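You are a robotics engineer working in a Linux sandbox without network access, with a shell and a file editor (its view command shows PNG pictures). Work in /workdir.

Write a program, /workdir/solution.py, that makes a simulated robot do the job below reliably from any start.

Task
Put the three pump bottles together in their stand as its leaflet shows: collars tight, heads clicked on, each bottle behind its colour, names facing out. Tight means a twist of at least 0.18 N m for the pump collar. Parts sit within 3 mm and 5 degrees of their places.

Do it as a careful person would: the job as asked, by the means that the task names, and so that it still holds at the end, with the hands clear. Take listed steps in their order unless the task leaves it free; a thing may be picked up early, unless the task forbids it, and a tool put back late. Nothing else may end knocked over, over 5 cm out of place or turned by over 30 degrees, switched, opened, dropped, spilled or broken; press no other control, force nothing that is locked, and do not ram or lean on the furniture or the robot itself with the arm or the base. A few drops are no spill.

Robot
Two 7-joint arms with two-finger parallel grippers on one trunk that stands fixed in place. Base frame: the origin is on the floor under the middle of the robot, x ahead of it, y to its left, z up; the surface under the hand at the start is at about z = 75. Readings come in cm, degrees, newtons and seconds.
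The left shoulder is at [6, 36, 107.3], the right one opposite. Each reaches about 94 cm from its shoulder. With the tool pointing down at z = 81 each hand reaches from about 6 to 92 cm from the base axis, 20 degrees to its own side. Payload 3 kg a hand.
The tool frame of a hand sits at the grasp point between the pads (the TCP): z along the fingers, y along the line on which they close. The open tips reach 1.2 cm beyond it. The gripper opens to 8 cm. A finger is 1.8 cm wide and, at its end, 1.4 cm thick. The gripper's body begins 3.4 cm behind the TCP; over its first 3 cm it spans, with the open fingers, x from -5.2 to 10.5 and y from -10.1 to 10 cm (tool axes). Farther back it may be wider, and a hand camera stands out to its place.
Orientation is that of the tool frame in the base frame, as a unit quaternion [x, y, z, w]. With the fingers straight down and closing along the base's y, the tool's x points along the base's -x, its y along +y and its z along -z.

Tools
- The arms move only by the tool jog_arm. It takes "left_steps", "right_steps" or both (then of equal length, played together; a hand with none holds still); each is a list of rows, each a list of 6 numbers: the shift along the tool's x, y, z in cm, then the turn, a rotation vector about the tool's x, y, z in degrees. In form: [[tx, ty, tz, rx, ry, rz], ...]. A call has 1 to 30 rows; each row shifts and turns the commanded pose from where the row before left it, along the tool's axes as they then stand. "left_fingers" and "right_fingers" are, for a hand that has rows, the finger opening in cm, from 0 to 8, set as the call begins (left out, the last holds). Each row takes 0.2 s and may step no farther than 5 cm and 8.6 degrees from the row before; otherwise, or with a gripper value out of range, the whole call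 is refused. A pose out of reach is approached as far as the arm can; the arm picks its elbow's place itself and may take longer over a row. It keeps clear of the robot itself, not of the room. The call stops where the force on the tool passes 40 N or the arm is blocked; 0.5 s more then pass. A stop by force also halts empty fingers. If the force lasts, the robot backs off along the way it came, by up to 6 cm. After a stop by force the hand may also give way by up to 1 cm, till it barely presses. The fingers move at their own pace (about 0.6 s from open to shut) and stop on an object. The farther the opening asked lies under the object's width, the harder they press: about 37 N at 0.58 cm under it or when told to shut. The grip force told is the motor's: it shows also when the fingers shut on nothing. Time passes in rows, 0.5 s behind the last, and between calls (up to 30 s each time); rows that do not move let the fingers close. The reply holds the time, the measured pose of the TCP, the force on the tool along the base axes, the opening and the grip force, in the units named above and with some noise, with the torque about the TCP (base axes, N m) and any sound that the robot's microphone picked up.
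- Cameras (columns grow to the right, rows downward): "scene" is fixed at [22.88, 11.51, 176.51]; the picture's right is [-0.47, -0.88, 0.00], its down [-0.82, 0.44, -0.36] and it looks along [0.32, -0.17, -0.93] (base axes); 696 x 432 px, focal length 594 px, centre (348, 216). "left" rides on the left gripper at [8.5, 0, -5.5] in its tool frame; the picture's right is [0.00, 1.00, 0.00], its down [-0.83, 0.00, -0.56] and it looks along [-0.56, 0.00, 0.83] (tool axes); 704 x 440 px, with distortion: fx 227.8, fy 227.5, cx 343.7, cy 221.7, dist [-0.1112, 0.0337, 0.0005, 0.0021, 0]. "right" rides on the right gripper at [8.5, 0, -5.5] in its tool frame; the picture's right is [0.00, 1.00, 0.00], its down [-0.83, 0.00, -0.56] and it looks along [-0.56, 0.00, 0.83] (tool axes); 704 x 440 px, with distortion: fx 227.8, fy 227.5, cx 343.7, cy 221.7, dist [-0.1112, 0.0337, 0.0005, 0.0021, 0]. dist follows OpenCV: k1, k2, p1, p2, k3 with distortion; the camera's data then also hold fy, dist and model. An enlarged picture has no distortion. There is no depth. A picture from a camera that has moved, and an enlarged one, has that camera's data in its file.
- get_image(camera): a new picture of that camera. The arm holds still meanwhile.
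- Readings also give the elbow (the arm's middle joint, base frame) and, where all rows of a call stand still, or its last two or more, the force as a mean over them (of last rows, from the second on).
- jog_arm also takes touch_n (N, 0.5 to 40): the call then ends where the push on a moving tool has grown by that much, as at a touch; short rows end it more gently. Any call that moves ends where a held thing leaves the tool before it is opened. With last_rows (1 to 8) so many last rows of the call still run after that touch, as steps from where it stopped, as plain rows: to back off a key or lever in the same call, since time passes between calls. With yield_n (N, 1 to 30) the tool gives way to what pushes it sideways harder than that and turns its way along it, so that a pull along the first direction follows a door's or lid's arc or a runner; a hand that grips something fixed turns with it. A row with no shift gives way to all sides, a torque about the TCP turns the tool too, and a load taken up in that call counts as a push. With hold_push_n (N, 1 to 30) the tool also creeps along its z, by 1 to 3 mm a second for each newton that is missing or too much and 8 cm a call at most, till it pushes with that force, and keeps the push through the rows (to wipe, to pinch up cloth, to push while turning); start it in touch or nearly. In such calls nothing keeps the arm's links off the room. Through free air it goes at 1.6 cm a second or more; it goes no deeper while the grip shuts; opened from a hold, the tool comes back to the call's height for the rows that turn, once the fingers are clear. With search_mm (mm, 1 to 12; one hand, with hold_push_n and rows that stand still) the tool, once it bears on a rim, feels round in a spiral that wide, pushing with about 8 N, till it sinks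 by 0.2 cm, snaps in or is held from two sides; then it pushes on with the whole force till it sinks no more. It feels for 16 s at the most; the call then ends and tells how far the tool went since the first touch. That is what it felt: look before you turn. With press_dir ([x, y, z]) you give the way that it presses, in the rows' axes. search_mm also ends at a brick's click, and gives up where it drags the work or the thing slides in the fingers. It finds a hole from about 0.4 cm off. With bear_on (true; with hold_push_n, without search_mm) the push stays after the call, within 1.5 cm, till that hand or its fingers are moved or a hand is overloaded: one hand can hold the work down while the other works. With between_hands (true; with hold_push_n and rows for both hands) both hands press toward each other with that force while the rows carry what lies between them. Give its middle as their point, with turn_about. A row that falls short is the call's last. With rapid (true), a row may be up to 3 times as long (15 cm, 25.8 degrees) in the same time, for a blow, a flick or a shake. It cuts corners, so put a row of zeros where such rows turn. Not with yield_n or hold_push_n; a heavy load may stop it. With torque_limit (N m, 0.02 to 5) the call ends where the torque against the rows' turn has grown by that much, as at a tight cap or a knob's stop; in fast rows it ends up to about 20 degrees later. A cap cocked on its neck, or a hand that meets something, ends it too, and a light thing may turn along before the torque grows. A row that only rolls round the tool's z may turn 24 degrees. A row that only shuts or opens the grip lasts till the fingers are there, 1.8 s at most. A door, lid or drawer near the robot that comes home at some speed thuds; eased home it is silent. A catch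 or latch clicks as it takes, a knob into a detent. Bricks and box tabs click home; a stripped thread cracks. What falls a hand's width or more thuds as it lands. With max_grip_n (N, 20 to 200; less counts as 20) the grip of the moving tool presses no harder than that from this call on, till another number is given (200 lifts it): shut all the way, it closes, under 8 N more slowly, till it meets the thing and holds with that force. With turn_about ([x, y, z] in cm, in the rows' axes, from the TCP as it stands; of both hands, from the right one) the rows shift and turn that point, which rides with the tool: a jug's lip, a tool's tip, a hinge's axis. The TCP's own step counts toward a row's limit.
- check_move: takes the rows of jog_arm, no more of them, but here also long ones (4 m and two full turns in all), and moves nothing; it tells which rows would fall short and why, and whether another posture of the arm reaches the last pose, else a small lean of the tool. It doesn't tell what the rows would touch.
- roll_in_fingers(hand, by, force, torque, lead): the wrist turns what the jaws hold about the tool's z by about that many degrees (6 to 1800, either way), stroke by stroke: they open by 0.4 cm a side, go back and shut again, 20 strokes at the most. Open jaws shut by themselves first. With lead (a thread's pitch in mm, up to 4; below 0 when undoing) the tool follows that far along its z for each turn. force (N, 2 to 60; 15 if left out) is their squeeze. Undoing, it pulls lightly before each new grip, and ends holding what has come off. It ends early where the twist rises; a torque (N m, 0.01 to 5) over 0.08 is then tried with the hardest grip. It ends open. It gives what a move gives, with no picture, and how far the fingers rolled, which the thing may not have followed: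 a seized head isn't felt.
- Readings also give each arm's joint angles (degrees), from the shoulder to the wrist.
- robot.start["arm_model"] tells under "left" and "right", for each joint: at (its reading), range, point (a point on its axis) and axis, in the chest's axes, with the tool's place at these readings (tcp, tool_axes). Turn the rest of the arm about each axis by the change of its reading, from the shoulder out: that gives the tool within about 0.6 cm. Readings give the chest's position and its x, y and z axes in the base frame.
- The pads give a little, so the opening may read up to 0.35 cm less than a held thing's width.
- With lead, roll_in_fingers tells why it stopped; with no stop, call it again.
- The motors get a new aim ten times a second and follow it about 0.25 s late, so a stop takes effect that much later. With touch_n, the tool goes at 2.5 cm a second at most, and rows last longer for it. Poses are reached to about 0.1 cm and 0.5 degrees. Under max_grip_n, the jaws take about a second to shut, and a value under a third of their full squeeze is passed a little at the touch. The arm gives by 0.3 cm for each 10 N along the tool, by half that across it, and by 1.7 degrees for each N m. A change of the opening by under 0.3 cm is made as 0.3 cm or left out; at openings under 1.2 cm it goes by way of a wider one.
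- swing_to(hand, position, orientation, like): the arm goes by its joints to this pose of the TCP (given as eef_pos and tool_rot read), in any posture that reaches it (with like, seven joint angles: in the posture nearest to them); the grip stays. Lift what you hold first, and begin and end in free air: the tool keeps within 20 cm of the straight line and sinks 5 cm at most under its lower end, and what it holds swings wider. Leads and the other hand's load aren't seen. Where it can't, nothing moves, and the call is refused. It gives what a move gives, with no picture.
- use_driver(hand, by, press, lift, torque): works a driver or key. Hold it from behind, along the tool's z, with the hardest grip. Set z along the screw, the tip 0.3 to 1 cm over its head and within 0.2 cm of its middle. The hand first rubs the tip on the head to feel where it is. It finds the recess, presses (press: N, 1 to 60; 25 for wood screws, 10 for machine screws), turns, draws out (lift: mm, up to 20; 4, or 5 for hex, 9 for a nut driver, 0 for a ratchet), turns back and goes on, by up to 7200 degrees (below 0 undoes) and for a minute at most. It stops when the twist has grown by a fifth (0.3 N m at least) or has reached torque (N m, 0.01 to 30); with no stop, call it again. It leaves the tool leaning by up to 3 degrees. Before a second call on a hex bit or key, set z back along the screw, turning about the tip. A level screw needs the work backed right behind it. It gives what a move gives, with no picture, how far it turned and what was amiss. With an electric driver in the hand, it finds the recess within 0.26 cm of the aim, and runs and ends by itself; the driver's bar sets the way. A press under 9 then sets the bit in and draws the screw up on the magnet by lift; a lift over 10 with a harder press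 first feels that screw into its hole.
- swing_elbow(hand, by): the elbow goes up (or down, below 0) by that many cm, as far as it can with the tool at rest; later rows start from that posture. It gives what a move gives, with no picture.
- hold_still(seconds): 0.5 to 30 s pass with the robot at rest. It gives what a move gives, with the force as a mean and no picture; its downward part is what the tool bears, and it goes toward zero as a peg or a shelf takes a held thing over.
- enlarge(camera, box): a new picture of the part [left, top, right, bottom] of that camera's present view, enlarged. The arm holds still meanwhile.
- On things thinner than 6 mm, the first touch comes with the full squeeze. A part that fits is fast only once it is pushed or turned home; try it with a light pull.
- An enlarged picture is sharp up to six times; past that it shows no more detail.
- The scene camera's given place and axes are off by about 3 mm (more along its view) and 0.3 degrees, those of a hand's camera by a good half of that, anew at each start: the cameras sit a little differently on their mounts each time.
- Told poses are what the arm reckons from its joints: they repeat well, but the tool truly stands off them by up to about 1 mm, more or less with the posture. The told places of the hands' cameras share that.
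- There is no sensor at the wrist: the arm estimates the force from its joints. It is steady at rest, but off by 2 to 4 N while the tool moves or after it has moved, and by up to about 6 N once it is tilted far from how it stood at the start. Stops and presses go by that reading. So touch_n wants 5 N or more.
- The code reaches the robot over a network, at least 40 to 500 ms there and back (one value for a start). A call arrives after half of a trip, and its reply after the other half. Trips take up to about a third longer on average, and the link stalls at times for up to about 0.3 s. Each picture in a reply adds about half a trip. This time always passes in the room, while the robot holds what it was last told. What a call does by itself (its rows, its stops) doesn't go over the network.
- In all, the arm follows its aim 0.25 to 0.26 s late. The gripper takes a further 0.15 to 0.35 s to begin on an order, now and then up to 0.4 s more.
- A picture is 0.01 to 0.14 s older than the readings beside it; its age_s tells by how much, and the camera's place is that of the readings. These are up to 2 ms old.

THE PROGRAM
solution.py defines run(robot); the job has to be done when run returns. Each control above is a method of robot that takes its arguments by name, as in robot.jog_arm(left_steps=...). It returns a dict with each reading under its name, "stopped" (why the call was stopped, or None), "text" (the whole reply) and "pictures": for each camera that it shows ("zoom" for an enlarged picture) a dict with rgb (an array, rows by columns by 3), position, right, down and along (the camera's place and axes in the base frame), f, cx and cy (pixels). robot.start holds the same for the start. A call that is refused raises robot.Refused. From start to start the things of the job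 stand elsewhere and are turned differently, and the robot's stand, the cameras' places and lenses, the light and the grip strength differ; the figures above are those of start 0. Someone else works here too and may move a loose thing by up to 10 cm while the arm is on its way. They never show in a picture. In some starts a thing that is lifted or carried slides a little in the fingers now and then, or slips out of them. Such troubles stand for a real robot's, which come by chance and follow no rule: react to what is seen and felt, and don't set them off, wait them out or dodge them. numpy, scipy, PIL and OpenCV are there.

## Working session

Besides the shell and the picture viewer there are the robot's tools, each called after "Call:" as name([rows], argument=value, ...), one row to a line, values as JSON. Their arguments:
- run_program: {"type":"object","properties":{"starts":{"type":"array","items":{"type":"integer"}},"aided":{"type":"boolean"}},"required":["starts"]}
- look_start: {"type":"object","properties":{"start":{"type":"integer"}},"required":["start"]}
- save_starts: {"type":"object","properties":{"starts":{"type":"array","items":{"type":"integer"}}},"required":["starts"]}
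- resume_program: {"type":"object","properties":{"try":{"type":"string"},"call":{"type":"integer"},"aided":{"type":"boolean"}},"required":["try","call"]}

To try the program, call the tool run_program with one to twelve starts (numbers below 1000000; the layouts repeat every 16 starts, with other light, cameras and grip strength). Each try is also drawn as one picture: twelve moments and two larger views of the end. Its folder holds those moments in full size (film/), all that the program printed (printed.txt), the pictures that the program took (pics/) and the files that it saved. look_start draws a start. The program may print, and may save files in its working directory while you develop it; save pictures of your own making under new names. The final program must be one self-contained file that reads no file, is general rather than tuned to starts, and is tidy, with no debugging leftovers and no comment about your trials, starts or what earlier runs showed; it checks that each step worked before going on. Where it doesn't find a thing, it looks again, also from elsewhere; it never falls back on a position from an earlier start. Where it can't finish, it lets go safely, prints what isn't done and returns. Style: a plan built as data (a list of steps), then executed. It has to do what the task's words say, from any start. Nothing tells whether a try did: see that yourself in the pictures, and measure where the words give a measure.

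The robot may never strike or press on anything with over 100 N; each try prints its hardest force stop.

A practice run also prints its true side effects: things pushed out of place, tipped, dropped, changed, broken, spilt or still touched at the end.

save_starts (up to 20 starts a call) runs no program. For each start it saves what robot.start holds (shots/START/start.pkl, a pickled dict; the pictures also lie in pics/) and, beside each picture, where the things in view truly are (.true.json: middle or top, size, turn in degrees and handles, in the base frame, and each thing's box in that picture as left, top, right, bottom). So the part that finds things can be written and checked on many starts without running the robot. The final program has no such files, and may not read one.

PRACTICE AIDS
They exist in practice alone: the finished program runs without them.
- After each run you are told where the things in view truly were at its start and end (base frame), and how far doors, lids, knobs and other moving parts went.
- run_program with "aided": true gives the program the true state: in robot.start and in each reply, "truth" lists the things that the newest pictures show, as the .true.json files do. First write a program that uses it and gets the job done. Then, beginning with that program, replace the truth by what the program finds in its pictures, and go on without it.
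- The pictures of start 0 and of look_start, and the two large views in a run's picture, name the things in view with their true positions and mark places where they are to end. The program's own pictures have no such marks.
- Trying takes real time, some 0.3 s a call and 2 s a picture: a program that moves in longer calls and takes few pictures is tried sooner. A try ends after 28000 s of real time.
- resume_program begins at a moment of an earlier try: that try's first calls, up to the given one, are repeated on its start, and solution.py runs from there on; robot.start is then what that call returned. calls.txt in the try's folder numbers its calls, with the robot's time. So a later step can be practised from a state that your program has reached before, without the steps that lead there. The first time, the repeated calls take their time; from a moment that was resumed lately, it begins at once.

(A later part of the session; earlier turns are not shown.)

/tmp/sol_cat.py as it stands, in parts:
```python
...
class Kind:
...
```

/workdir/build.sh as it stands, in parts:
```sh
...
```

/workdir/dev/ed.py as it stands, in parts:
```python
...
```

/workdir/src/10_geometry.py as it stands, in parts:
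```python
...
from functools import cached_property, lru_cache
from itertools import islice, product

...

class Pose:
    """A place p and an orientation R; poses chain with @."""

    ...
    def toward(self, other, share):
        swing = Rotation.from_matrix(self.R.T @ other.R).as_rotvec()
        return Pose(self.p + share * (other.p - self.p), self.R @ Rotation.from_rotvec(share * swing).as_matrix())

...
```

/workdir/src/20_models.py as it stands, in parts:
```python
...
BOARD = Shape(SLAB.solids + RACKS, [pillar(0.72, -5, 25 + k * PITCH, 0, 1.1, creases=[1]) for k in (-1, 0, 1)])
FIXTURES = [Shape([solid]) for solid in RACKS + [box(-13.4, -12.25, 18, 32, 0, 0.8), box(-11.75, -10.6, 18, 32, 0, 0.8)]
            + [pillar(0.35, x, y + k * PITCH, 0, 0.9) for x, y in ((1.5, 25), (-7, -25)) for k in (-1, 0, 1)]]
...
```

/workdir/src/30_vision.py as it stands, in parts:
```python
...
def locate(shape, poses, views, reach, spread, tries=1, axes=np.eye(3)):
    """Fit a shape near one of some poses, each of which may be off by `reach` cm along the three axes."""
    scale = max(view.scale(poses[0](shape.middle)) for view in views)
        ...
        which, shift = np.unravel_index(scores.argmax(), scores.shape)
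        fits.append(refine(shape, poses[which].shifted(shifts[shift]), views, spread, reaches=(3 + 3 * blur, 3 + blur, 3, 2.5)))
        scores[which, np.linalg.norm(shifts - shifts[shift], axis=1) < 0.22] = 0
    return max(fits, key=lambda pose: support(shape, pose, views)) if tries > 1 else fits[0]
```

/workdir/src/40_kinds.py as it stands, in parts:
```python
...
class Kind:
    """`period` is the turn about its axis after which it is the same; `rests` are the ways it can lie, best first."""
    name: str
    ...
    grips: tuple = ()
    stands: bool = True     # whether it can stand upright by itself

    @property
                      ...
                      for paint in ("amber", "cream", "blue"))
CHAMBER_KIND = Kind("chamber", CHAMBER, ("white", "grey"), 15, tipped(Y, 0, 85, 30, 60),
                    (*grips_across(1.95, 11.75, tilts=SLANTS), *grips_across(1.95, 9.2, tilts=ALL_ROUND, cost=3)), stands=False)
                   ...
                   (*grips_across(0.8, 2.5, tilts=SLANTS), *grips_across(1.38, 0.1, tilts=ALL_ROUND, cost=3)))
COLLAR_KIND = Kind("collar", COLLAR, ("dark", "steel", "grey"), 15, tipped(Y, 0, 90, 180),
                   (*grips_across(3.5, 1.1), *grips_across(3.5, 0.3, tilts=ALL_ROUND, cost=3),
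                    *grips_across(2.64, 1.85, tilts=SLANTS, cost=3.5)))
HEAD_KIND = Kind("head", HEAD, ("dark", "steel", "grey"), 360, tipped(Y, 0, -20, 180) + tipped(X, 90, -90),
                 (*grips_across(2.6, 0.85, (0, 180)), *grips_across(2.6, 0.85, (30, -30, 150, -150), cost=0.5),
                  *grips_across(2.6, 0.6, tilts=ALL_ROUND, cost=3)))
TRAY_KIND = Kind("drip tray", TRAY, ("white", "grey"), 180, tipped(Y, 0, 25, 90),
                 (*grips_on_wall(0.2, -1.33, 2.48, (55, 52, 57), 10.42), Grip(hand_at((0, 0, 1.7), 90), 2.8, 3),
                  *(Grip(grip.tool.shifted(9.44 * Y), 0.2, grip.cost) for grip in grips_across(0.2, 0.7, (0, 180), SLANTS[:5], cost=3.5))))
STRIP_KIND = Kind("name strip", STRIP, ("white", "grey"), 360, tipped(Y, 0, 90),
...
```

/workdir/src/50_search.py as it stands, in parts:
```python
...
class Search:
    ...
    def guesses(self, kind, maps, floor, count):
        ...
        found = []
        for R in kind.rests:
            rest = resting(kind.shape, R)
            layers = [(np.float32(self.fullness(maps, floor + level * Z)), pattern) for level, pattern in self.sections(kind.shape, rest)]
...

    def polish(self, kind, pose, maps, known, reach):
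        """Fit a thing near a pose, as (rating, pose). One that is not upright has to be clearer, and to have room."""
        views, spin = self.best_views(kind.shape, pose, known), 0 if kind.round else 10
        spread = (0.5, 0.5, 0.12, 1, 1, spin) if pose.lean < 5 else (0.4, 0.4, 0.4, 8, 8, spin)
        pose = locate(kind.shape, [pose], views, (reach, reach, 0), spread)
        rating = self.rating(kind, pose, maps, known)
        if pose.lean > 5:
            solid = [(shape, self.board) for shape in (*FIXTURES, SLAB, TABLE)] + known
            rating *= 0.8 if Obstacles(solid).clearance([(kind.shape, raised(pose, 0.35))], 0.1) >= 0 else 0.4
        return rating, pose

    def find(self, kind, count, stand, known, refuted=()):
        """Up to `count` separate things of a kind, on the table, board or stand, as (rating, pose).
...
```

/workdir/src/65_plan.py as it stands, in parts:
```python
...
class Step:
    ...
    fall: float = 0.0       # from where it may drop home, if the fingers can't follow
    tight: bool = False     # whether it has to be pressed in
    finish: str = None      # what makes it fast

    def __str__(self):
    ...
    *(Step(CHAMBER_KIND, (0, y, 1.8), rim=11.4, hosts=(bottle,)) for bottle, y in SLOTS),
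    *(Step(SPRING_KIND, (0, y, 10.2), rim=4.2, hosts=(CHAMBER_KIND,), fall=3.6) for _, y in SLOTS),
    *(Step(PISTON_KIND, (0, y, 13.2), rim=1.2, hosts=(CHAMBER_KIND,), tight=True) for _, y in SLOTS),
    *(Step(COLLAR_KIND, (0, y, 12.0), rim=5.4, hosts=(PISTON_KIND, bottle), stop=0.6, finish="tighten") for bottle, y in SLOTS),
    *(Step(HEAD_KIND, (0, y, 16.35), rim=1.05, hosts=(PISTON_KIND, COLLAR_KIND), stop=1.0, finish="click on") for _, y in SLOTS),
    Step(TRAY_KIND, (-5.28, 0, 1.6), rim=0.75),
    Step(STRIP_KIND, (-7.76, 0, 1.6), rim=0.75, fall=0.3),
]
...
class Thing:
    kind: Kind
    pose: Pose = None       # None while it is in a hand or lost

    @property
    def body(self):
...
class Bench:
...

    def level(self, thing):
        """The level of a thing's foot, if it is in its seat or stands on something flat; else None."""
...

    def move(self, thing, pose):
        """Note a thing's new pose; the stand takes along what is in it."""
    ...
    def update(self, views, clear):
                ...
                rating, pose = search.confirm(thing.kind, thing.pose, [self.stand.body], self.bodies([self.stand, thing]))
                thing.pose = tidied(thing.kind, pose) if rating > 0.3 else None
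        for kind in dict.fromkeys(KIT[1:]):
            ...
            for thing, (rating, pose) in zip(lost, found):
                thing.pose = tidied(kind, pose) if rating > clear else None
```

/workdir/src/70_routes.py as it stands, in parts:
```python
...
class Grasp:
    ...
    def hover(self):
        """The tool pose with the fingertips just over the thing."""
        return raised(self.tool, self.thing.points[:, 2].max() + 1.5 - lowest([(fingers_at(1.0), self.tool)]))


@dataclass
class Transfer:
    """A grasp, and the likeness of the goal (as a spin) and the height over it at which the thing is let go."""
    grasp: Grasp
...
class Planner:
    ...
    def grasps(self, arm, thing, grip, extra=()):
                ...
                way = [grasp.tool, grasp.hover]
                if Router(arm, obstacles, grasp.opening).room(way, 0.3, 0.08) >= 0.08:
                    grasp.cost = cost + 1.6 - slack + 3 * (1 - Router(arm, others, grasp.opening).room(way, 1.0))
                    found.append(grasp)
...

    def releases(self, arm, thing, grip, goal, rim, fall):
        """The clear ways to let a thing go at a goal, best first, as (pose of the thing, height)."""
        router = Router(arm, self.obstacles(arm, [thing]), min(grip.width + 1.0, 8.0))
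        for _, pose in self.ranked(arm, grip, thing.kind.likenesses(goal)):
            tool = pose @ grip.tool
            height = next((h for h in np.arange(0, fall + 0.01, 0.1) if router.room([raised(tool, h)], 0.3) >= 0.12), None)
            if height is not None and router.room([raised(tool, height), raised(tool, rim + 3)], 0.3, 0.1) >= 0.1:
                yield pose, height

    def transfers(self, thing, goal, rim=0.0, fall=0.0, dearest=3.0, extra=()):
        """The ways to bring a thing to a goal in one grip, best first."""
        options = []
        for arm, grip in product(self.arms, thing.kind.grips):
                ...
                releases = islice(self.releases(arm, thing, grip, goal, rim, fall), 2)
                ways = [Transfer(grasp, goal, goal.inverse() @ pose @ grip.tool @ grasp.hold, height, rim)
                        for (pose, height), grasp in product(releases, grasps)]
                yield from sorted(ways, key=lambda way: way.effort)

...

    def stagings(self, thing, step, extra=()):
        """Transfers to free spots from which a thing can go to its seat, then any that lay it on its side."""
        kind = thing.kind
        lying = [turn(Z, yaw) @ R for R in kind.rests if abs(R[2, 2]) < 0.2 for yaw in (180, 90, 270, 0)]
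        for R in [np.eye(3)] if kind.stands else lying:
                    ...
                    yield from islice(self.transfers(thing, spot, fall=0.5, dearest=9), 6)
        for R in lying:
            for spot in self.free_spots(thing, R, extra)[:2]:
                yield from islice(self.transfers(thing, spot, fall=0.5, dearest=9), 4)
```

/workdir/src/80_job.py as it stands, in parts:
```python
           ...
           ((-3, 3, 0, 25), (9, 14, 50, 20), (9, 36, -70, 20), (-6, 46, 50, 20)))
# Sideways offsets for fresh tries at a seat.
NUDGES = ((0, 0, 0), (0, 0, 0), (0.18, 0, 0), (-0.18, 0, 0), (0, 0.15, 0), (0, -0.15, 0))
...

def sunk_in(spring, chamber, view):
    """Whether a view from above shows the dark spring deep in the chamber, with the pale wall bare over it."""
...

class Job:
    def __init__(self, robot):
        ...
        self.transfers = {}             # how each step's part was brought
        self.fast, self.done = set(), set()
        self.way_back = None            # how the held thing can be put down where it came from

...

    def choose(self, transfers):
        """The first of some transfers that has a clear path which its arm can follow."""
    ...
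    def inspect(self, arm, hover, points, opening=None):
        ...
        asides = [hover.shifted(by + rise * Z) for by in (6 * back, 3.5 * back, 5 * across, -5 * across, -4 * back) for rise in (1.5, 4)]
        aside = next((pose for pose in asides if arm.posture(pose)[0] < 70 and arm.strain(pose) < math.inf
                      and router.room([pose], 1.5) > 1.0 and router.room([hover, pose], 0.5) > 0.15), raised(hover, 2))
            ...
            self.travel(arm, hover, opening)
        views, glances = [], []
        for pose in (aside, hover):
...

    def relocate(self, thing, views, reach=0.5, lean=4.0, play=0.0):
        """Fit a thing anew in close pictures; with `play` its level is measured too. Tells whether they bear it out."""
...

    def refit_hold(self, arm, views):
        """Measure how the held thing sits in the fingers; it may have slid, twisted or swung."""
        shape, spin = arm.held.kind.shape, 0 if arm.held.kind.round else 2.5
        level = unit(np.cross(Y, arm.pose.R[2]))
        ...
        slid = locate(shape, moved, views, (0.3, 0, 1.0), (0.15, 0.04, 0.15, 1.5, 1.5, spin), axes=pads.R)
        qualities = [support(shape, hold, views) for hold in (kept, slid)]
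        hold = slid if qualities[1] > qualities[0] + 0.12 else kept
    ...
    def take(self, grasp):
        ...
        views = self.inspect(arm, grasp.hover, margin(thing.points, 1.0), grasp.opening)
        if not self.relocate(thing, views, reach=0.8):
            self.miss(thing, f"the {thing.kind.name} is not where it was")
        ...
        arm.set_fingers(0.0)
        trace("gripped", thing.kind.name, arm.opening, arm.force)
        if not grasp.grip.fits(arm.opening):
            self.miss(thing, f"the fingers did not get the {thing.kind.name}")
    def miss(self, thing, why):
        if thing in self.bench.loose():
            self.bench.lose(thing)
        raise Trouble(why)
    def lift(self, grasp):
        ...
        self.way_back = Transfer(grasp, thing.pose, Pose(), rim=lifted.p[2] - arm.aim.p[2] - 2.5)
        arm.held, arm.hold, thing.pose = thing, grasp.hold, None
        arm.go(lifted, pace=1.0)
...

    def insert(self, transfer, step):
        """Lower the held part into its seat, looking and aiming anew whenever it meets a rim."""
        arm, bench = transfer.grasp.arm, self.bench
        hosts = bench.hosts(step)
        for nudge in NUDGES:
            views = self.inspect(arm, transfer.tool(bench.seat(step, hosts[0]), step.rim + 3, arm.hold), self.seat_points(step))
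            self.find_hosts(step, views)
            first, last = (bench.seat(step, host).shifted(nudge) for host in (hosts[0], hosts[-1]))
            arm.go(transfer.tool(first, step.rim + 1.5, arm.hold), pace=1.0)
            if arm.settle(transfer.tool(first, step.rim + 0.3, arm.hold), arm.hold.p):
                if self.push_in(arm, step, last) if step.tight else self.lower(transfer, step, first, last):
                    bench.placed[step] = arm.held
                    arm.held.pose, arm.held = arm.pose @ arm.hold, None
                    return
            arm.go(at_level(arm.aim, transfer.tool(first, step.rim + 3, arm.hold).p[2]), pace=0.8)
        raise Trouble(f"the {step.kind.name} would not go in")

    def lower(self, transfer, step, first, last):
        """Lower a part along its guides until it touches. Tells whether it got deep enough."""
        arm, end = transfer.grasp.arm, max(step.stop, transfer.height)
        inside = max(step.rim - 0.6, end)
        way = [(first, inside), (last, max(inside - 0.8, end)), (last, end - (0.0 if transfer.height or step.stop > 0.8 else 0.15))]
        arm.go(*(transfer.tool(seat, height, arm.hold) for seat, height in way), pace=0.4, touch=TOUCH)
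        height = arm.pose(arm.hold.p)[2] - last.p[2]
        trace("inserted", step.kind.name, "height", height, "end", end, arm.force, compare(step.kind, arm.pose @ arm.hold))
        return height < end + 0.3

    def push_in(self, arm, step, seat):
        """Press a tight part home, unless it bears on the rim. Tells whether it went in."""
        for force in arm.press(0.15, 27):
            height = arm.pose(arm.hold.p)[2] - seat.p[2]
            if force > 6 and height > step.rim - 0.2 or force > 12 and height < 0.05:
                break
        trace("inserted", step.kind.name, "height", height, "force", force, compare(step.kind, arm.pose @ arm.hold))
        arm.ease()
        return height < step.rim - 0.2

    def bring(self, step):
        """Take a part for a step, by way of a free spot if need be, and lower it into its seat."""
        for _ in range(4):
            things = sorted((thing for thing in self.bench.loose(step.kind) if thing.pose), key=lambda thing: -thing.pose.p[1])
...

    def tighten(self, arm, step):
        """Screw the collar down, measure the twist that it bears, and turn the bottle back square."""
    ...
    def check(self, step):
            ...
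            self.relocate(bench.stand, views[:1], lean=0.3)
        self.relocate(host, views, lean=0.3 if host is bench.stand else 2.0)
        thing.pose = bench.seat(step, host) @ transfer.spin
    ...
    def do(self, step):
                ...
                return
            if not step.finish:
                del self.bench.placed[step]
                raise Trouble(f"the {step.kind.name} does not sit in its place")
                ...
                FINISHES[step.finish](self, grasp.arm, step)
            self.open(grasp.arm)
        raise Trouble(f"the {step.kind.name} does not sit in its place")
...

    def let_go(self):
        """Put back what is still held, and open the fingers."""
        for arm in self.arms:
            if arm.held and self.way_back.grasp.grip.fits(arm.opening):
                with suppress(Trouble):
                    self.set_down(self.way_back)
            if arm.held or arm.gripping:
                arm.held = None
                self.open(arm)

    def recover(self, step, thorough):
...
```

View /workdir/v/a.png

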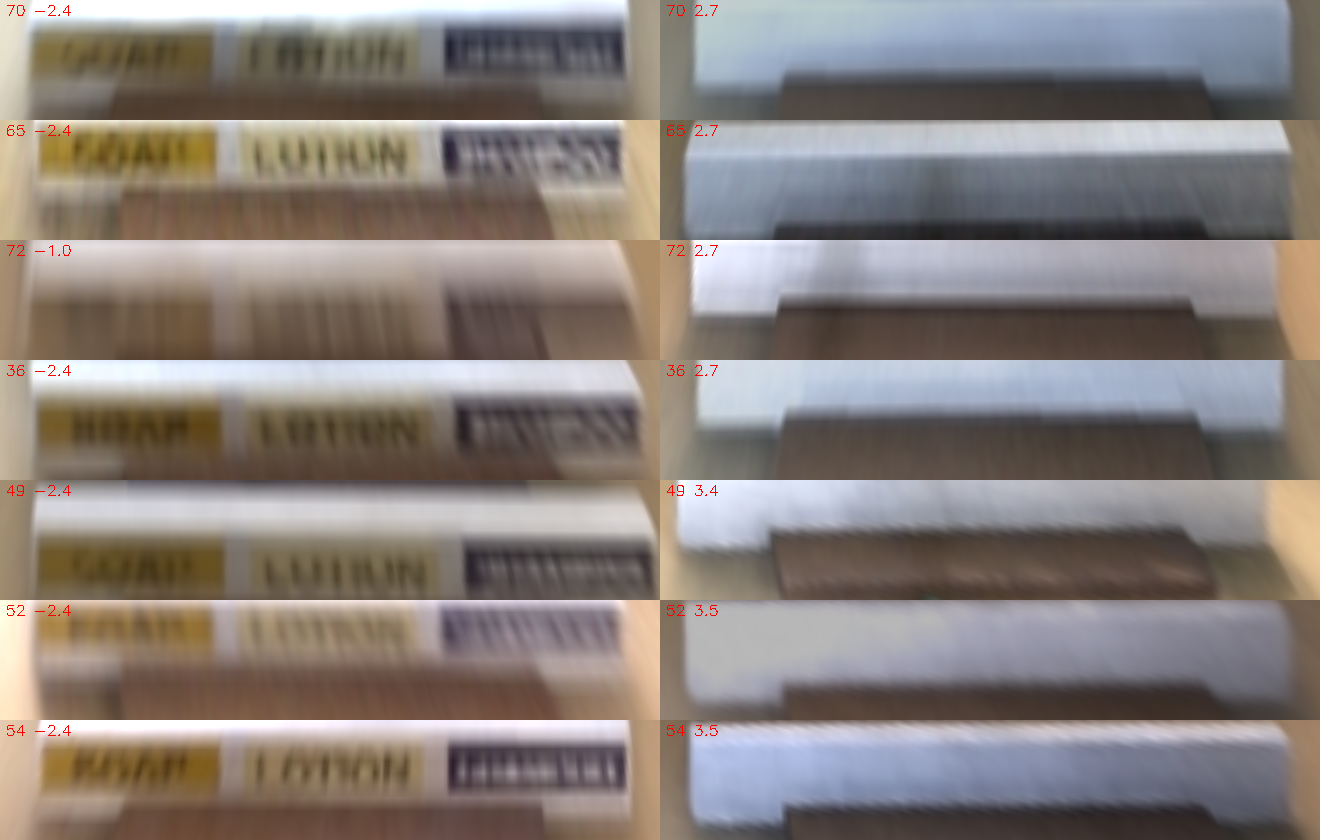

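```bash
cd /workdir && grep -n "found" runs/024_start65/log.txt | awk -F'[][ ]' '$2>=534' | cut -c1-200 | head -14; cat > /tmp/a.py <<'E'
from scene import *
for st in states('024_start65'):
    if 570<st['n']<600:
        print(st['tag'],st['n'],st['board'][0]); j=from_state(st)
        for t in j.bench.loose():
            if t.kind.name in('name strip','spring'): print(t.kind.name,t.pose and (t.pose.p.round(1),round(t.pose.yaw),round(t.pose.lean)))
E
./py /tmp/a.py; python3 dev/calls.py 024_start65 534 535 spring strip | cut -c90-400; python3 mont.py v/a.png 1 1.0 runs/024_start65/k*_p151_spring.jpg
```

```text
281:[552 p139 670s] found stand [(0.37, [74.1, -1.1, 76.3], 0), (0.14, [70.6, 4.8, 76.3], 0)]
282:[552 p139 670s] found spring [(0.46, [68.5, 9.8, 76.2], 0), (0.24, [54.3, 10.0, 76.2], 0), (0.21, [54.3, 11.7, 76.2], 0)]
292:[569 p147 713s] found spring [(0.21, [54.2, 10.9, 76.2], 0), (0.17, [54.3, 19.5, 76.2], 0)]
329:[626 p167 804s] found spring [(0.23, [54.3, 17.1, 76.3], 0), (0.23, [54.4, 13.7, 76.3], 0)]
356:[668 p185 873s] found spring [(0.22, [54.4, 11.7, 76.3], 0), (0.19, [45.5, 16.2, 75.5], 60)]
384:[719 p203 952s] found spring [(0.24, [54.6, 14.5, 76.3], 0), (0.19, [54.6, 19.7, 76.3], 0)]
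415:[771 p221 1036s] found spring [(0.24, [54.7, 9.8, 76.3], 0), (0.18, [54.8, 18.6, 76.3], 0)]
('do', 6) 576 [65.432 -9.089 76.249]
name strip (array([53.4, 16. , 76.3]), 180, 0)
spring (array([68.5,  9.7, 76.2]), 0, 0)
spring (array([62.9, 18.1, 76.7]), -2, 89)
spring (array([54.2, 10.9, 76.2]), 0, 0)
('trouble', 6, 'the fingers did not get the spring') 590 [65.432 -9.089 76.249]
name strip (array([53.4, 16. , 76.3]), 180, 0)
spring (array([68.5,  9.7, 76.2]), 0, 0)
spring (array([62.9, 18.1, 76.7]), -2, 89)
spring None
spring [67.6, 7.7, 90.8] y-2 t23 | spring [68.5, 9.9, 77.7] y-79 t2
ng [70.4, 5.4, 87.9] y-59 t0 | spring [68.5, 9.9, 77.7] y-79 t0
```

View /workdir/v/a.png

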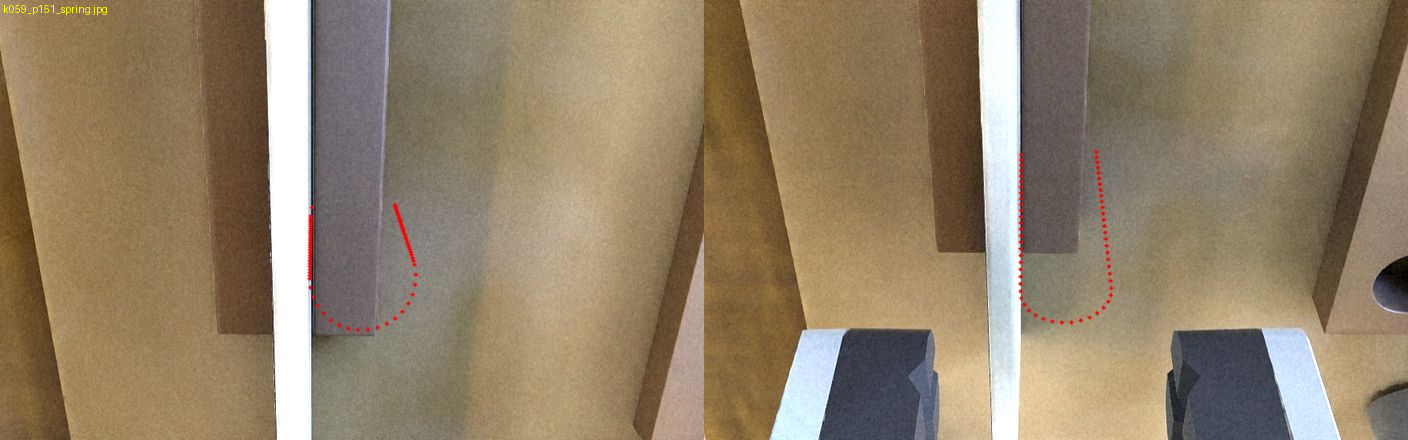

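```bash
cd /workdir && cp -r src /tmp/src_024 && cat > /tmp/e.py <<'E'
from ed import *
sub('10_geometry.py','from itertools import islice, product','from itertools import cycle, islice, product')
sub('10_geometry.py','''class Pose:
    """A place''','''def swing(a, b):
    """The least turn that takes one direction into another."""
    return turn(np.cross(a, b), angle_between(a, b))


class Pose:
    """A place''')
sub('10_geometry.py','''        swing = Rotation.from_matrix(self.R.T @ other.R).as_rotvec()
        return Pose(self.p + share * (other.p - self.p), self.R @ Rotation.from_rotvec(share * swing).as_matrix())''',
'''        between = Rotation.from_matrix(self.R.T @ other.R).as_rotvec()
        return Pose(self.p + share * (other.p - self.p), self.R @ Rotation.from_rotvec(share * between).as_matrix())''')
# models
between('20_models.py','FIXTURES = ','TABLE = ','''RAILS = [Shape([box(x, x + 1.15, 18, 32, 0, 0.8)]) for x in (-13.4, -11.75)]
PEGS = [Shape([pillar(0.35, x, y + k * PITCH, 0, 0.9)]) for x, y in ((1.5, 25), (-7, -25)) for k in (-1, 0, 1)]
FIXTURES = [Shape([rack]) for rack in RACKS] + RAILS + PEGS
''')
# vision
sub('30_vision.py','''    """Fit a shape near one of some poses, each of which may be off by `reach` cm along the three axes."""''',
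'''    """Fit a shape near one of some poses, each of which may be off by `reach` cm along three axes; `spread` goes by these too."""''')
sub('30_vision.py','''        fits.append(refine(shape, poses[which].shifted(shifts[shift]), views, spread, reaches=(3 + 3 * blur, 3 + blur, 3, 2.5)))
''','''        start = poses[which].shifted(shifts[shift])
        fits.append(refine(shape, start, views, spread, Pose(start(shape.middle), axes), (3 + 3 * blur, 3 + blur, 3, 2.5)))
''')
# kinds
sub('40_kinds.py','''    """`period` is the turn about its axis after which it is the same; `rests` are the ways it can lie, best first."""''',
'''    """`period` is the turn about its axis after which it is the same; `rests` are the ways it can lie on a flat top."""''')
sub('40_kinds.py','''    stands: bool = True     # whether it can stand upright by itself
''','''    leans: tuple = ()       # further ways it may be found, propped on something
    stands: bool = True     # whether it can stand upright by itself
    crisp: bool = True      # whether its ends are sharp enough to show how it has swung in the fingers
''')
between('40_kinds.py','CHAMBER_KIND = ','COLLAR_KIND = ','''CHAMBER_KIND = Kind("chamber", CHAMBER, ("white", "grey"), 15, tipped(Y, 0, 85),
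                    (*grips_across(1.95, 11.75, tilts=SLANTS), *grips_across(1.95, 9.2, tilts=ALL_ROUND, cost=3)),
                    tipped(Y, 30, 60), stands=False)
SPRING_KIND = Kind("spring", SPRING, ("dark", "steel", "grey"), 15, tipped(Y, 0, 90),
                   grips_across(1.24, 1.75, tilts=SLANTS), tipped(Y, 30, 60), crisp=False)
PISTON_KIND = Kind("piston", PISTON, ("teal",), 15, tipped(Y, 0, 95, 180),
                   (*grips_across(0.8, 2.5, tilts=SLANTS), *grips_across(1.38, 0.1, tilts=ALL_ROUND, cost=3)), tipped(Y, 30, 60))
''')
sub('40_kinds.py','tipped(Y, 0, -20, 180) + tipped(X, 90, -90),','tipped(Y, 0, 180),')
sub('40_kinds.py','''*grips_across(2.6, 0.6, tilts=ALL_ROUND, cost=3)))''','''*grips_across(2.6, 0.6, tilts=ALL_ROUND, cost=3)), tipped(Y, -20) + tipped(X, 90, -90))''')
sub('40_kinds.py','180, tipped(Y, 0, 25, 90),','180, tipped(Y, 0, 90),')
sub('40_kinds.py','''SLANTS[:5], cost=3.5))))''','''SLANTS[:5], cost=3.5))),
                 tipped(Y, 25))''')
# search
sub('50_search.py','for R in kind.rests:\n            rest','for R in kind.rests + kind.leans:\n            rest')
between('50_search.py','    def polish(','    def find(','''    def polish(self, kind, pose, maps, known, reach):
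        """Fit a thing near a pose, as (rating, pose). It has to have room there, and to be clearer if it is not upright."""
        views, upright = self.best_views(kind.shape, pose, known), pose.lean < 5
        spread = (0.5, 0.5, 0.12, 1, 1, 0 if kind.round else 10) if upright else (0.4, 0.4, 0.4, 8, 8, 10)
        pose = locate(kind.shape, [pose], views, (reach, reach, 0), spread)
        solid = Obstacles([(shape, self.board) for shape in (RAILS if upright else (*FIXTURES, SLAB, TABLE))] + known)
        cramped = solid.clearance([(kind.shape, raised(pose, 0.35))], 0.1) < (-0.25 if upright else 0)
        return self.rating(kind, pose, maps, known) * (1.0 if upright else 0.8) * (0.5 if cramped else 1.0), pose

''')
# plan
sub('65_plan.py','''    tight: bool = False     # whether it has to be pressed in
''','''    tight: bool = False     # whether it has to be pressed in
    clings: bool = False    # whether it can stick in its host and lift that along
''')
sub('65_plan.py','hosts=(CHAMBER_KIND,), fall=3.6)','hosts=(CHAMBER_KIND,), fall=3.0, clings=True)')
sub('65_plan.py','hosts=(CHAMBER_KIND,), tight=True)','hosts=(CHAMBER_KIND,), tight=True, clings=True)')
sub('65_plan.py','rim=0.75, fall=0.3)','rim=0.75)')
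sub('65_plan.py','''    pose: Pose = None       # None while it is in a hand or lost
''','''    pose: Pose = None       # None while it is in a hand or lost
    sure: bool = True       # False if the search had doubts
''')
between('65_plan.py','    def level(self','    def move(','''    def rested(self, thing):
        """A thing's pose if it is right down in its seat or rests on something flat; None if it seems not to."""
        for step, other in self.placed.items():
            if other is thing:
                return at_level(thing.pose, self.board.p[2] + step.seat[2])
        floors = [(SLAB, self.board), (TABLE, self.board)] + ([] if thing is self.stand else [self.stand.body])
        floor = at_level(Pose(thing.middle), floor_under(thing.middle[None], floors)[0])
        R, up = min(((like.R, like.R @ rest[2]) for like in thing.kind.likenesses(thing.pose) for rest in thing.kind.rests),
                    key=lambda pair: round(angle_between(pair[1], Z), 3))
        rest = floor @ resting(thing.kind.shape, swing(up, Z) @ R)
        return rest if angle_between(up, Z) < 10 and abs(rest(thing.kind.shape.middle)[2] - thing.middle[2]) < 0.7 else None

    def candidates(self, step):
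        """The loose things to try for a step: one that is in its seat already, else those that are surely there."""
        def rank(thing):
            return np.linalg.norm((thing.middle - self.seat(step).p)[:2]) > 2, not thing.sure

        things = sorted((thing for thing in self.loose(step.kind) if thing.pose), key=lambda thing: -thing.pose.p[1])
        return [thing for thing in things if rank(thing) == min(map(rank, things))]

''')
sub('65_plan.py','''                thing.pose = tidied(thing.kind, pose) if rating > 0.3 else None''','''                thing.pose, thing.sure = tidied(thing.kind, pose) if rating > 0.3 else None, True''')
sub('65_plan.py','''                thing.pose = tidied(kind, pose) if rating > clear else None''','''                thing.pose, thing.sure = tidied(kind, pose) if rating > clear else None, rating > 0.3''')
# routes
sub('70_routes.py','''                if Router(arm, obstacles, grasp.opening).room(way, 0.3, 0.08) >= 0.08:
''','''                if Router(arm, obstacles, grasp.opening).room(way, 0.3, 0.08) >= 0.08 and Router(arm, others, grip.width).room(way[:1], 0.3) > 0:
''')
between('70_routes.py','    def releases(','    def transfers(','''    def releases(self, arm, thing, grip, goal, rim, fall):
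        """The clear ways to let a thing go at a goal, best first, as (pose of the thing, height)."""
        obstacles = self.obstacles(arm, [thing])
        routers = [Router(arm, obstacles, opening) for opening in (min(grip.width + 1.0, 8.0), grip.width)]
        for _, pose in self.ranked(arm, grip, thing.kind.likenesses(goal)):
            tool = pose @ grip.tool
            clear = (h for h in np.arange(0, fall + 0.01, 0.1) if all(router.room([raised(tool, h)], 0.3) >= 0.12 for router in routers))
            height = next(clear, None)
            if height is not None and routers[0].room([raised(tool, height), raised(tool, rim + 3)], 0.3, 0.1) >= 0.1:
                yield pose, height

''')
sub('70_routes.py','''                ways = [Transfer(grasp, goal, goal.inverse() @ pose @ grip.tool @ grasp.hold, height, rim)
                        for (pose, height), grasp in product(releases, grasps)]
''','''                ways = [grasp.to(goal, pose, height, rim) for (pose, height), grasp in product(releases, grasps)]
''')
sub('70_routes.py','''lowest([(fingers_at(1.0), self.tool)]))

''','''lowest([(fingers_at(1.0), self.tool)]))

    def to(self, goal, likeness, height, rim=0.0):
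        return Transfer(self, goal, goal.inverse() @ likeness @ self.grip.tool @ self.hold, height, rim)

''')
sub('70_routes.py','''    def stagings(self''','''    def ways_down(self, grasp):
        """Transfers that stand a held thing on a free spot."""
        for spot in self.free_spots(grasp.thing, np.eye(3))[:6] if grasp.thing.kind.stands else []:
            for pose, height in islice(self.releases(grasp.arm, grasp.thing, grasp.grip, spot, 0, 0.3), 1):
                yield grasp.to(spot, pose, height)

    def stagings(self''')
sub('70_routes.py','''from which a thing can go to its seat, then any that lay it on its side."""''','''from which a thing can go to its seat; then, for a fallen one, any that lay it on its side."""''')
sub('70_routes.py','for R in kind.rests if abs','for R in kind.rests + kind.leans if abs')
sub('70_routes.py','''        for R in lying:
            for spot in self.free_spots(thing, R, extra)[:2]:''','''        for R in lying if thing.pose.lean > 45 else []:
            for spot in self.free_spots(thing, R, extra)[:2]:''')

# job
J='80_job.py'
sub(J,'# Sideways offsets for fresh tries at a seat.','# Offsets, ahead and to the left of the hand, for one try at a seat after the other.')
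between(J,'def sunk_in(','class Job:','''def holds_spring(chamber, view):
    """Whether a steep view shows the dark spring deep in a chamber, with the pale wall bare over it."""
    away = unit((chamber.top - view.camera.p) * (1, 1, 0))
    arc = np.array([turn(Z, angle) @ away for angle in range(-50, 51, 10)])
    wall, *coil = (np.median(view.sample(view.tints, chamber.top + radius * arc - depth * Z)[:, 0])
                   for radius, depth in ((0.82, 0.4), (0.2, 1.2), (0.3, 1.2), (0.4, 1.2), (0.5, 1.2)))
    trace("sunk", float(wall), wall - np.array(coil), float(wall - np.mean(coil)), angle_between(view.camera.p - chamber.top, Z))
    return wall - np.mean(coil) > 1.35


def by_its_names(strip, view):
    """The strip's pose, turned round if a view of one of its faces shows that the coloured fields are on the other side."""
    side = math.copysign(1, strip.pose.inverse()(view.camera.p)[0])
    fields = (np.array(list(product([0.2 * side], end * side * np.arange(4.5, 9.4, 0.3), (1.3, 1.7, 2.1)))) for end in (-1, 1))
    amber, blue = (np.nanmedian(view.sample(view.tints, strip.pose(field))[:, 1]) for field in fields)
    trace("names", side, float(blue - amber))
    return strip.pose if (blue - amber > 0.6) == (side < 0) else strip.pose @ Pose(R=turn(Z, 180))


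''')
sub(J,'''        self.fast, self.done = set(), set()
''','''        self.nudges = {step: cycle(NUDGES) for step in PLAN}
        self.fast, self.done = set(), set()
''')
sub(J,'''    def choose(self''','''    def can_travel(self, arm, goal, opening=None, then=()):
        """Whether there is a clear way to a goal, and on through some poses, that the arm can follow."""
        if legs := self.planner.router(arm, opening or arm.opening, arm.load).route(arm.aim, goal):
            self.make_way(arm)
        return bool(legs) and arm.can_follow([*(pose for leg in legs for pose in leg[1:]), *then])

    def choose(self''')
between(J,'        aside = next((pose for pose in asides','        views, glances = [], []','''        roomy = (pose for pose in asides if arm.posture(pose)[0] < 70 and arm.strain(pose) < math.inf
                 and router.room([pose], 1.5) > 1.0 and router.room([hover, pose], 0.5) > 0.15)
        aside = next((pose for pose in roomy if self.can_travel(arm, pose, opening, [hover])), None)
        if aside is None:
            aside = raised(hover, 2)
            self.travel(arm, hover, opening)
''')
between(J,'    def relocate(self','    def refit_hold(','''    def peer(self, points, axes, slants):
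        """A picture of some points from a direction whose angle to one of some axes lies between two slants."""
        middle = points.mean(axis=0)
        poses = [hand_at(middle + turn(Z, yaw) @ (ahead, 0, rise), yaw) for yaw in (0, 45, -45, 90, -90)
                 for ahead, rise in ((4.7, 4), (3, 8), (0, 13), (-3, 9), (-6, 12))]
        for arm, pose in sorted(product(self.arms, poses), key=lambda way: way[0].strain(way[1]) + way[0].aim.gap(way[1])[0] / 20):
            slant = min(angle_between(pose(arm.mount.p) - middle, axis) for axis in axes)
            if slants[0] < slant < slants[1] and self.planner.router(arm, arm.opening).room([pose], 1.2) > 1 and self.can_travel(arm, pose):
                self.travel(arm, pose)
                arm.go(pose)
                return arm.look_at(points)
        raise Trouble("there is no place to look from")

    def read_names(self, strip):
        """Look at a face of the name strip, and note which way its names face."""
        normal = strip.pose.R[:, 0]
        view = self.peer(margin(strip.points, 1.0), (normal, -normal) if strip in self.bench.loose() else (normal, -normal), (0, 62))
        if not self.relocate(strip, [view], reach=0.8):
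            self.miss(strip, "the name strip is not where it was")
        strip.pose = by_its_names(strip, view)
        return view

    def relocate(self, thing, views, reach=0.5, lean=4.0, play=0.0, least=0.5):
        """Fit a thing anew in close pictures; with `play` its level is measured too. Tells whether they bear it out."""
        shape, spin = thing.kind.shape, 0 if thing.kind.round and thing.pose.lean < 20 else 3
        views = [view.behind(self.bench.bodies([thing]) + self.bench.fixtures()) for view in views]
        views = [view for view in views if len(edges_of(shape, thing.pose, view).local) > 12]
        rested, fits = None if play else self.bench.rested(thing), []
        for start, play in [(rested, 0)] * bool(rested) + [(thing.pose, play or 0.3)] if views else []:
            give, tilt = (0.3, lean) if play else (0.04, lean if start.lean < 10 else 0.5)
            pose = locate(shape, [start], views, (reach, reach, play), (0.3, 0.3, give, tilt, tilt, spin), tries=4)
            if pose.lean < 5:
                pose = refine(shape, Pose(pose.p, turn(Z, pose.yaw)), views, (0.2, 0.2, give, 0.7, 0.7, spin), reaches=(5, 3, 2.5))
            quality = min(support(shape, pose, views[-1:]), support(shape, pose, views))
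            trace("relocated", thing.kind.name, pose, "moved", pose.p - thing.pose.p, play, float(quality), compare(thing.kind, pose))
            sketch(views, [(shape, pose)], thing.kind.name)
            fits += [(quality - (0.1 if play else 0), pose)] * bool(quality > least)
            if quality > 0.75:
                break
        if fits:
            self.bench.move(thing, max(fits, key=lambda fit: fit[0])[1])
        return bool(fits)

''')
between(J,'        shape, spin = arm.held.kind.shape, 0 if','        qualities = ','''        kind = arm.held.kind
        shape, spin, sway = kind.shape, 0 if kind.round else 2.5, 1.0 if kind.crisp else 0.15
        level = unit(np.cross(Y, arm.pose.R[2]))
        pads = Pose((0, 0, 0.6), np.column_stack([level, Y, np.cross(level, Y)]))
        kept = refine(shape, arm.hold, views, (0.07 * sway, 0.04, 0.11, 1.0, 1.5 * sway, spin), frame=pads)
        moved = [arm.hold.turned(Y, angle, pads.p) for angle in (np.arange(-15, 16, 3 if shape.radius < 4 else 1.5) if kind.crisp else [0])]
        moved += [arm.hold.turned(pads.R[:, 2], angle, pads.p) for angle in range(-33, 34, 3) if spin]
        slid = locate(shape, moved, views, (0.3 * sway, 0, 1.0), (0.15 * sway, 0.04, 0.15, 1.5, 1.5 * sway, spin), axes=pads.R)
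''')
sub(J,'if not self.relocate(thing, views, reach=0.8):','if not self.relocate(thing, views, reach=0.8, least=0.58):')
sub(J,'''        trace("gripped", thing.kind.name, arm.opening, arm.force)
''','''        arm.hold = grasp.hold
        trace("gripped", thing.kind.name, arm.opening, arm.force)
''')
sub(J,'arm.held, arm.hold, thing.pose = thing, grasp.hold, None','arm.held, thing.pose = thing, None')
between(J,'    def insert(self','    def tighten(','''    def insert(self, transfer, step):
        """Lower the held part into its seat, looking and aiming anew whenever it meets a rim.

        A part that does not show how the rim has swung it is taken anew instead.
        """
        arm, bench = transfer.grasp.arm, self.bench
        hosts = bench.hosts(step)
        for nudge in islice(self.nudges[step], len(NUDGES) if step.kind.crisp else 1):
            views = self.inspect(arm, transfer.tool(bench.seat(step, hosts[0]), step.rim + 3, arm.hold), self.seat_points(step))
            self.find_hosts(step, views)
            first, last = (bench.seat(step, host).shifted(turn(Z, heading(arm.aim)) @ nudge) for host in (hosts[0], hosts[-1]))
            arm.go(transfer.tool(first, step.rim + 1.5, arm.hold), pace=1.0)
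            entered = arm.settle(transfer.tool(first, step.rim + 0.3, arm.hold), arm.hold.p) and (
                self.push_in(arm, step, last, step.rim - 0.2) if step.tight else self.lower(transfer, step, first, last))
            if entered or not self.back_out(arm, step, transfer.tool(first, step.rim + 3, arm.hold).p[2]):
                bench.placed[step] = arm.held
                arm.held.pose, arm.held = arm.pose @ arm.hold, None
                return
        raise Trouble(f"the {step.kind.name} would not go in")

    def lower(self, transfer, step, first, last):
        """Lower a part along its guides until it touches, slowly past the rim. Tells whether it got deep enough."""
        arm, end = transfer.grasp.arm, max(step.stop, transfer.height)
        inside = max(step.rim - 0.6, end)
        way = [(first, height) for height in np.arange(step.rim + 0.18, inside, -0.12)]
        way += [(last, max(inside - 0.8, end)), (last, end - (0.0 if transfer.height or step.stop > 0.8 else 0.15))]
        arm.go(*(transfer.tool(seat, height, arm.hold) for seat, height in way), pace=0.4, touch=TOUCH)
        height = arm.pose(arm.hold.p)[2] - last.p[2]
        trace("inserted", step.kind.name, "height", height, "end", end, arm.force, compare(step.kind, arm.pose @ arm.hold))
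        return height < max(end, step.fall) + 0.3

    def push_in(self, arm, step, seat, rim=math.inf):
        """Press a tight part home, unless it bears on a rim. Tells whether it went in."""
        for force in arm.press(0.15, 27):
            height = arm.pose(arm.hold.p)[2] - seat.p[2]
            if force > 6 and height > rim or force > 12 and height < 0.05:
                break
        trace("inserted", step.kind.name, "height", height, "force", force, compare(step.kind, arm.pose @ arm.hold))
        arm.ease()
        return height < rim

    def back_out(self, arm, step, level):
        """Raise a part off its seat. If it sticks in its host and lifts that along, put both back. Tells whether it came free."""
        host, stuck = self.bench.hosts(step)[0], arm.pose
        arm.go(at_level(arm.aim, level), pace=0.8)
        if step.clings:
            views = [arm.look_at(margin(self.seat_points(step), 1.5)).behind([(step.kind.shape, arm.pose @ arm.hold)] + self.bench.bodies([host]))]
            stayed, came = (support(host.kind.shape, locate(host.kind.shape, [raised(host.pose, rise)], views, (0.25, 0.25, 0.3), (0.1, 0.1, 0.1, 1, 1, 0)), views)
                            for rise in (0, level - stuck.p[2]))
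            trace("back_out", float(stayed), float(came))
            if came > stayed:
                arm.go(stuck, pace=0.3, touch=TOUCH)
                return False
        return True

    def bring(self, step):
        """Take a part for a step, by way of a free spot if need be, and lower it into its seat."""
        for _ in range(4):
            things = self.bench.candidates(step)
            if not things:
                raise Trouble(f"no {step.kind.name} was found")
            if step.kind is STRIP_KIND:
                self.read_names(things[0])
            for thing in things:
                if transfer := self.choose(self.planner.for_step(thing, step)):
                    trace("transfer", thing.kind.name, thing.pose, transfer.grasp.arm.side, "cost", transfer.grasp.grip.cost, "open", transfer.grasp.opening, "height", transfer.height)
                    self.take(transfer.grasp)
                    self.transfers[step] = transfer
                    self.lift(transfer.grasp)
                    return self.insert(transfer, step)
            self.stage(things[0], step)
        raise Trouble(f"the {step.kind.name} could not be brought to its place")

''')
sub(J,'(normal, -normal) if strip in self.bench.loose() else (normal, -normal)','(normal, -normal)')
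between(J,'        self.relocate(host, views, lean=0.3 if host is bench.stand else 2.0)','            bench.lose(thing)','''        if step.kind is SPRING_KIND:
            views.append(self.peer(margin(host.top[None], 2.0), [Z], (17, 28)))
        self.relocate(host, views, lean=0.3 if host is bench.stand else 2.0)
        thing.pose = bench.seat(step, host) @ transfer.spin
        if step.kind is STRIP_KIND:
            views.append(self.read_names(thing))
        if not (holds_spring(host, views[-1]) if step.kind is SPRING_KIND else self.relocate(thing, views, play=np.clip(step.rim, 0.7, 1.5))):
''')
between(J,'            if not step.finish:\n                del self','            self.open(grasp.arm)','''            if not step.finish and not step.tight:
                del self.bench.placed[step]
                raise Trouble(f"the {step.kind.name} does not sit in its place")
            grasp = self.transfers[step].grasp
            self.take(grasp)
            if seated:
                grasp.arm.go(grasp.arm.aim.turned(Z, -spin, grasp.thing.pose.p), pace=0.5)
            elif step.tight:
                self.push_in(grasp.arm, step, self.bench.seat(step))
            else:
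                FINISHES[step.finish](self, grasp.arm, step)
''')
between(J,'    def let_go(self','    def recover(','''    def let_go(self):
        """Put down what is still held, where it came from or on a free spot, and open the fingers."""
        for arm in self.arms:
            if arm.held and self.way_back.grasp.grip.fits(arm.opening):
                spare = list(islice(self.planner.ways_down(self.way_back.grasp), 3))
                for transfer in spare + [self.way_back] if arm.held.kind.round else [self.way_back] + spare:
                    if arm.held:
                        with suppress(Trouble):
                            self.set_down(transfer)
                if arm.held:
                    with suppress(Trouble):
                        arm.go(at_level(arm.aim, self.bench.board.p[2]), pace=0.3, touch=TOUCH)
            if arm.held or arm.gripping:
                arm.held = None
                self.open(arm)

''')
E
./py /tmp/e.py && ./build.sh && grep -n "level(" src/*.py | grep -v at_level
```

```text
2073 solution.py
```

```bash
cd /workdir && cat > /tmp/e.py <<'E'
from ed import *
J='80_job.py'
sub(J,'for height in np.arange(step.rim + 0.18, inside, -0.12)]','for height in (*np.arange(step.rim + 0.18, inside, -0.12), inside)]')
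sub(J,'''        if not self.relocate(strip, [view], reach=0.8):
            self.miss(strip, "the name strip is not where it was")
''','')
between(J,'        rested, fits = None if play','            give, tilt','''        rested, fits = None if play else self.bench.rested(thing), []
        for start, play in ((rested, 0), (thing.pose, play or 0.3)):
            if start is None or not views:
                continue
''')
sub(J,'''            fits += [(quality - (0.1 if play else 0), pose)] * bool(quality > least)
''','''            if quality > least:
                fits.append((quality - (0.1 if play else 0), pose))
''')
E
./py /tmp/e.py && ./build.sh && cat > dev/t_plan.py <<'E'
from scene import *
import time
for n in range(16):
    out=[]; t0=time.time()
    for k in (0,3,6,7,8,9,12,15,18,19):
        j=layout(n,k); step=S.PLAN[k]; got=None
        for th in j.bench.candidates(step):
            for tr in S.islice(j.planner.for_step(th,step),30):
                if j.planner.path(tr): got=tr; break
            if got: break
        out.append(f"{step.kind.name.split()[-1][:3]}:{got.grasp.arm.side[0]}{got.grasp.grip.cost:.1f}/{got.height:.1f}" if got else f"{step.kind.name.split()[-1][:3]}:--")
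    print(n,' '.join(out),'%.0fs'%(time.time()-t0),flush=True)
E
./py dev/t_plan.py
```

```text
2074 solution.py
0 bot:l0.0/0.0 cha:r0.0/0.0 spr:r0.0/2.6 spr:r0.0/2.6 spr:r0.0/2.6 pis:r0.0/0.0 col:r0.0/0.0 hea:r0.0/0.0 tra:r0.0/0.0 str:l0.0/0.0 3s
1 bot:l0.5/0.0 cha:r0.0/0.0 spr:l0.0/2.6 spr:r0.5/2.6 spr:r0.5/2.6 pis:l0.0/0.0 col:r0.0/0.0 hea:r0.0/0.0 tra:r0.0/0.0 str:l0.0/0.0 3s
2 bot:l0.0/0.0 cha:r0.0/0.0 spr:l0.5/2.6 spr:l0.5/2.6 spr:l0.5/2.6 pis:l0.5/0.0 col:r0.0/0.0 hea:l0.0/0.0 tra:r0.0/0.0 str:l0.0/0.0 3s
3 bot:l0.0/0.0 cha:r0.0/0.0 spr:l0.0/2.6 spr:l0.0/2.6 spr:l0.0/2.6 pis:l0.0/0.0 col:r0.0/0.0 hea:l0.0/0.0 tra:r0.0/0.0 str:l0.0/0.0 3s
4 bot:l0.5/0.0 cha:r0.0/0.0 spr:l0.5/2.6 spr:r0.5/2.6 spr:r0.0/2.6 pis:l0.5/0.0 col:r0.0/0.0 hea:r0.0/0.0 tra:r0.0/0.0 str:l0.0/0.0 3s
5 bot:l0.0/0.0 cha:r0.0/0.0 spr:l0.5/2.6 spr:l0.5/2.6 spr:l0.5/2.6 pis:l0.0/0.0 col:r0.0/0.0 hea:l0.0/0.0 tra:l0.0/0.0 str:l0.0/0.0 3s
6 bot:l0.0/0.0 cha:r0.5/0.0 spr:l0.0/2.6 spr:l0.0/2.6 spr:l0.5/2.6 pis:l0.0/0.0 col:-- hea:l0.0/0.0 tra:r0.0/0.0 str:l0.0/0.0 2s
7 bot:l0.0/0.0 cha:r0.0/0.0 spr:l0.0/2.6 spr:l0.0/2.6 spr:l0.0/2.6 pis:l0.5/0.0 col:r0.0/0.0 hea:l0.0/0.0 tra:l0.0/0.0 str:l0.0/0.0 3s
8 bot:l0.0/0.0 cha:r0.0/0.0 spr:l0.0/2.6 spr:l0.0/2.6 spr:l0.5/2.6 pis:l0.0/0.0 col:r0.0/0.0 hea:r0.0/0.0 tra:r0.0/0.0 str:l0.0/0.0 2s
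9 bot:r0.0/0.0 cha:r0.0/0.0 spr:l0.0/2.6 spr:l0.0/2.6 spr:r0.0/2.6 pis:l0.0/0.0 col:r0.0/0.0 hea:r0.0/0.0 tra:r0.0/0.0 str:l0.0/0.0 3s
10 bot:l0.0/0.0 cha:r0.0/0.0 spr:r0.0/2.6 spr:r0.0/2.6 spr:r0.0/2.6 pis:r0.0/0.0 col:l0.0/0.0 hea:l0.0/0.0 tra:r0.0/0.0 str:l0.0/0.0 3s
11 bot:l0.0/0.0 cha:r0.0/0.0 spr:l0.5/2.6 spr:l0.5/2.6 spr:r0.0/2.6 pis:l0.0/0.0 col:l0.0/0.0 hea:l0.0/0.0 tra:l0.0/0.0 str:l0.0/0.0 3s
12 bot:l0.0/0.0 cha:r0.0/0.0 spr:r0.0/2.6 spr:r0.0/2.6 spr:-- pis:l0.5/0.0 col:r0.0/0.0 hea:l0.0/0.0 tra:r0.0/0.0 str:l0.0/0.0 4s
13 bot:l0.0/0.0 cha:r0.0/0.0 spr:r0.0/2.6 spr:r0.0/2.6 spr:r0.0/2.6 pis:l0.0/0.0 col:r0.0/0.0 hea:l0.0/0.0 tra:l0.0/0.0 str:l0.0/0.0 3s
14 bot:l0.0/0.0 cha:r0.0/0.0 spr:l0.0/2.6 spr:l0.0/2.6 spr:l0.0/2.6 pis:l0.0/0.0 col:r0.0/0.0 hea:l0.0/0.0 tra:r0.0/0.0 str:l0.0/0.0 2s
15 bot:l0.0/0.0 cha:r0.0/0.0 spr:l0.0/2.6 spr:l0.0/2.6 spr:r0.0/2.6 pis:l0.5/0.0 col:r0.0/0.0 hea:l0.0/0.0 tra:-- str:l0.0/0.0 3s
```

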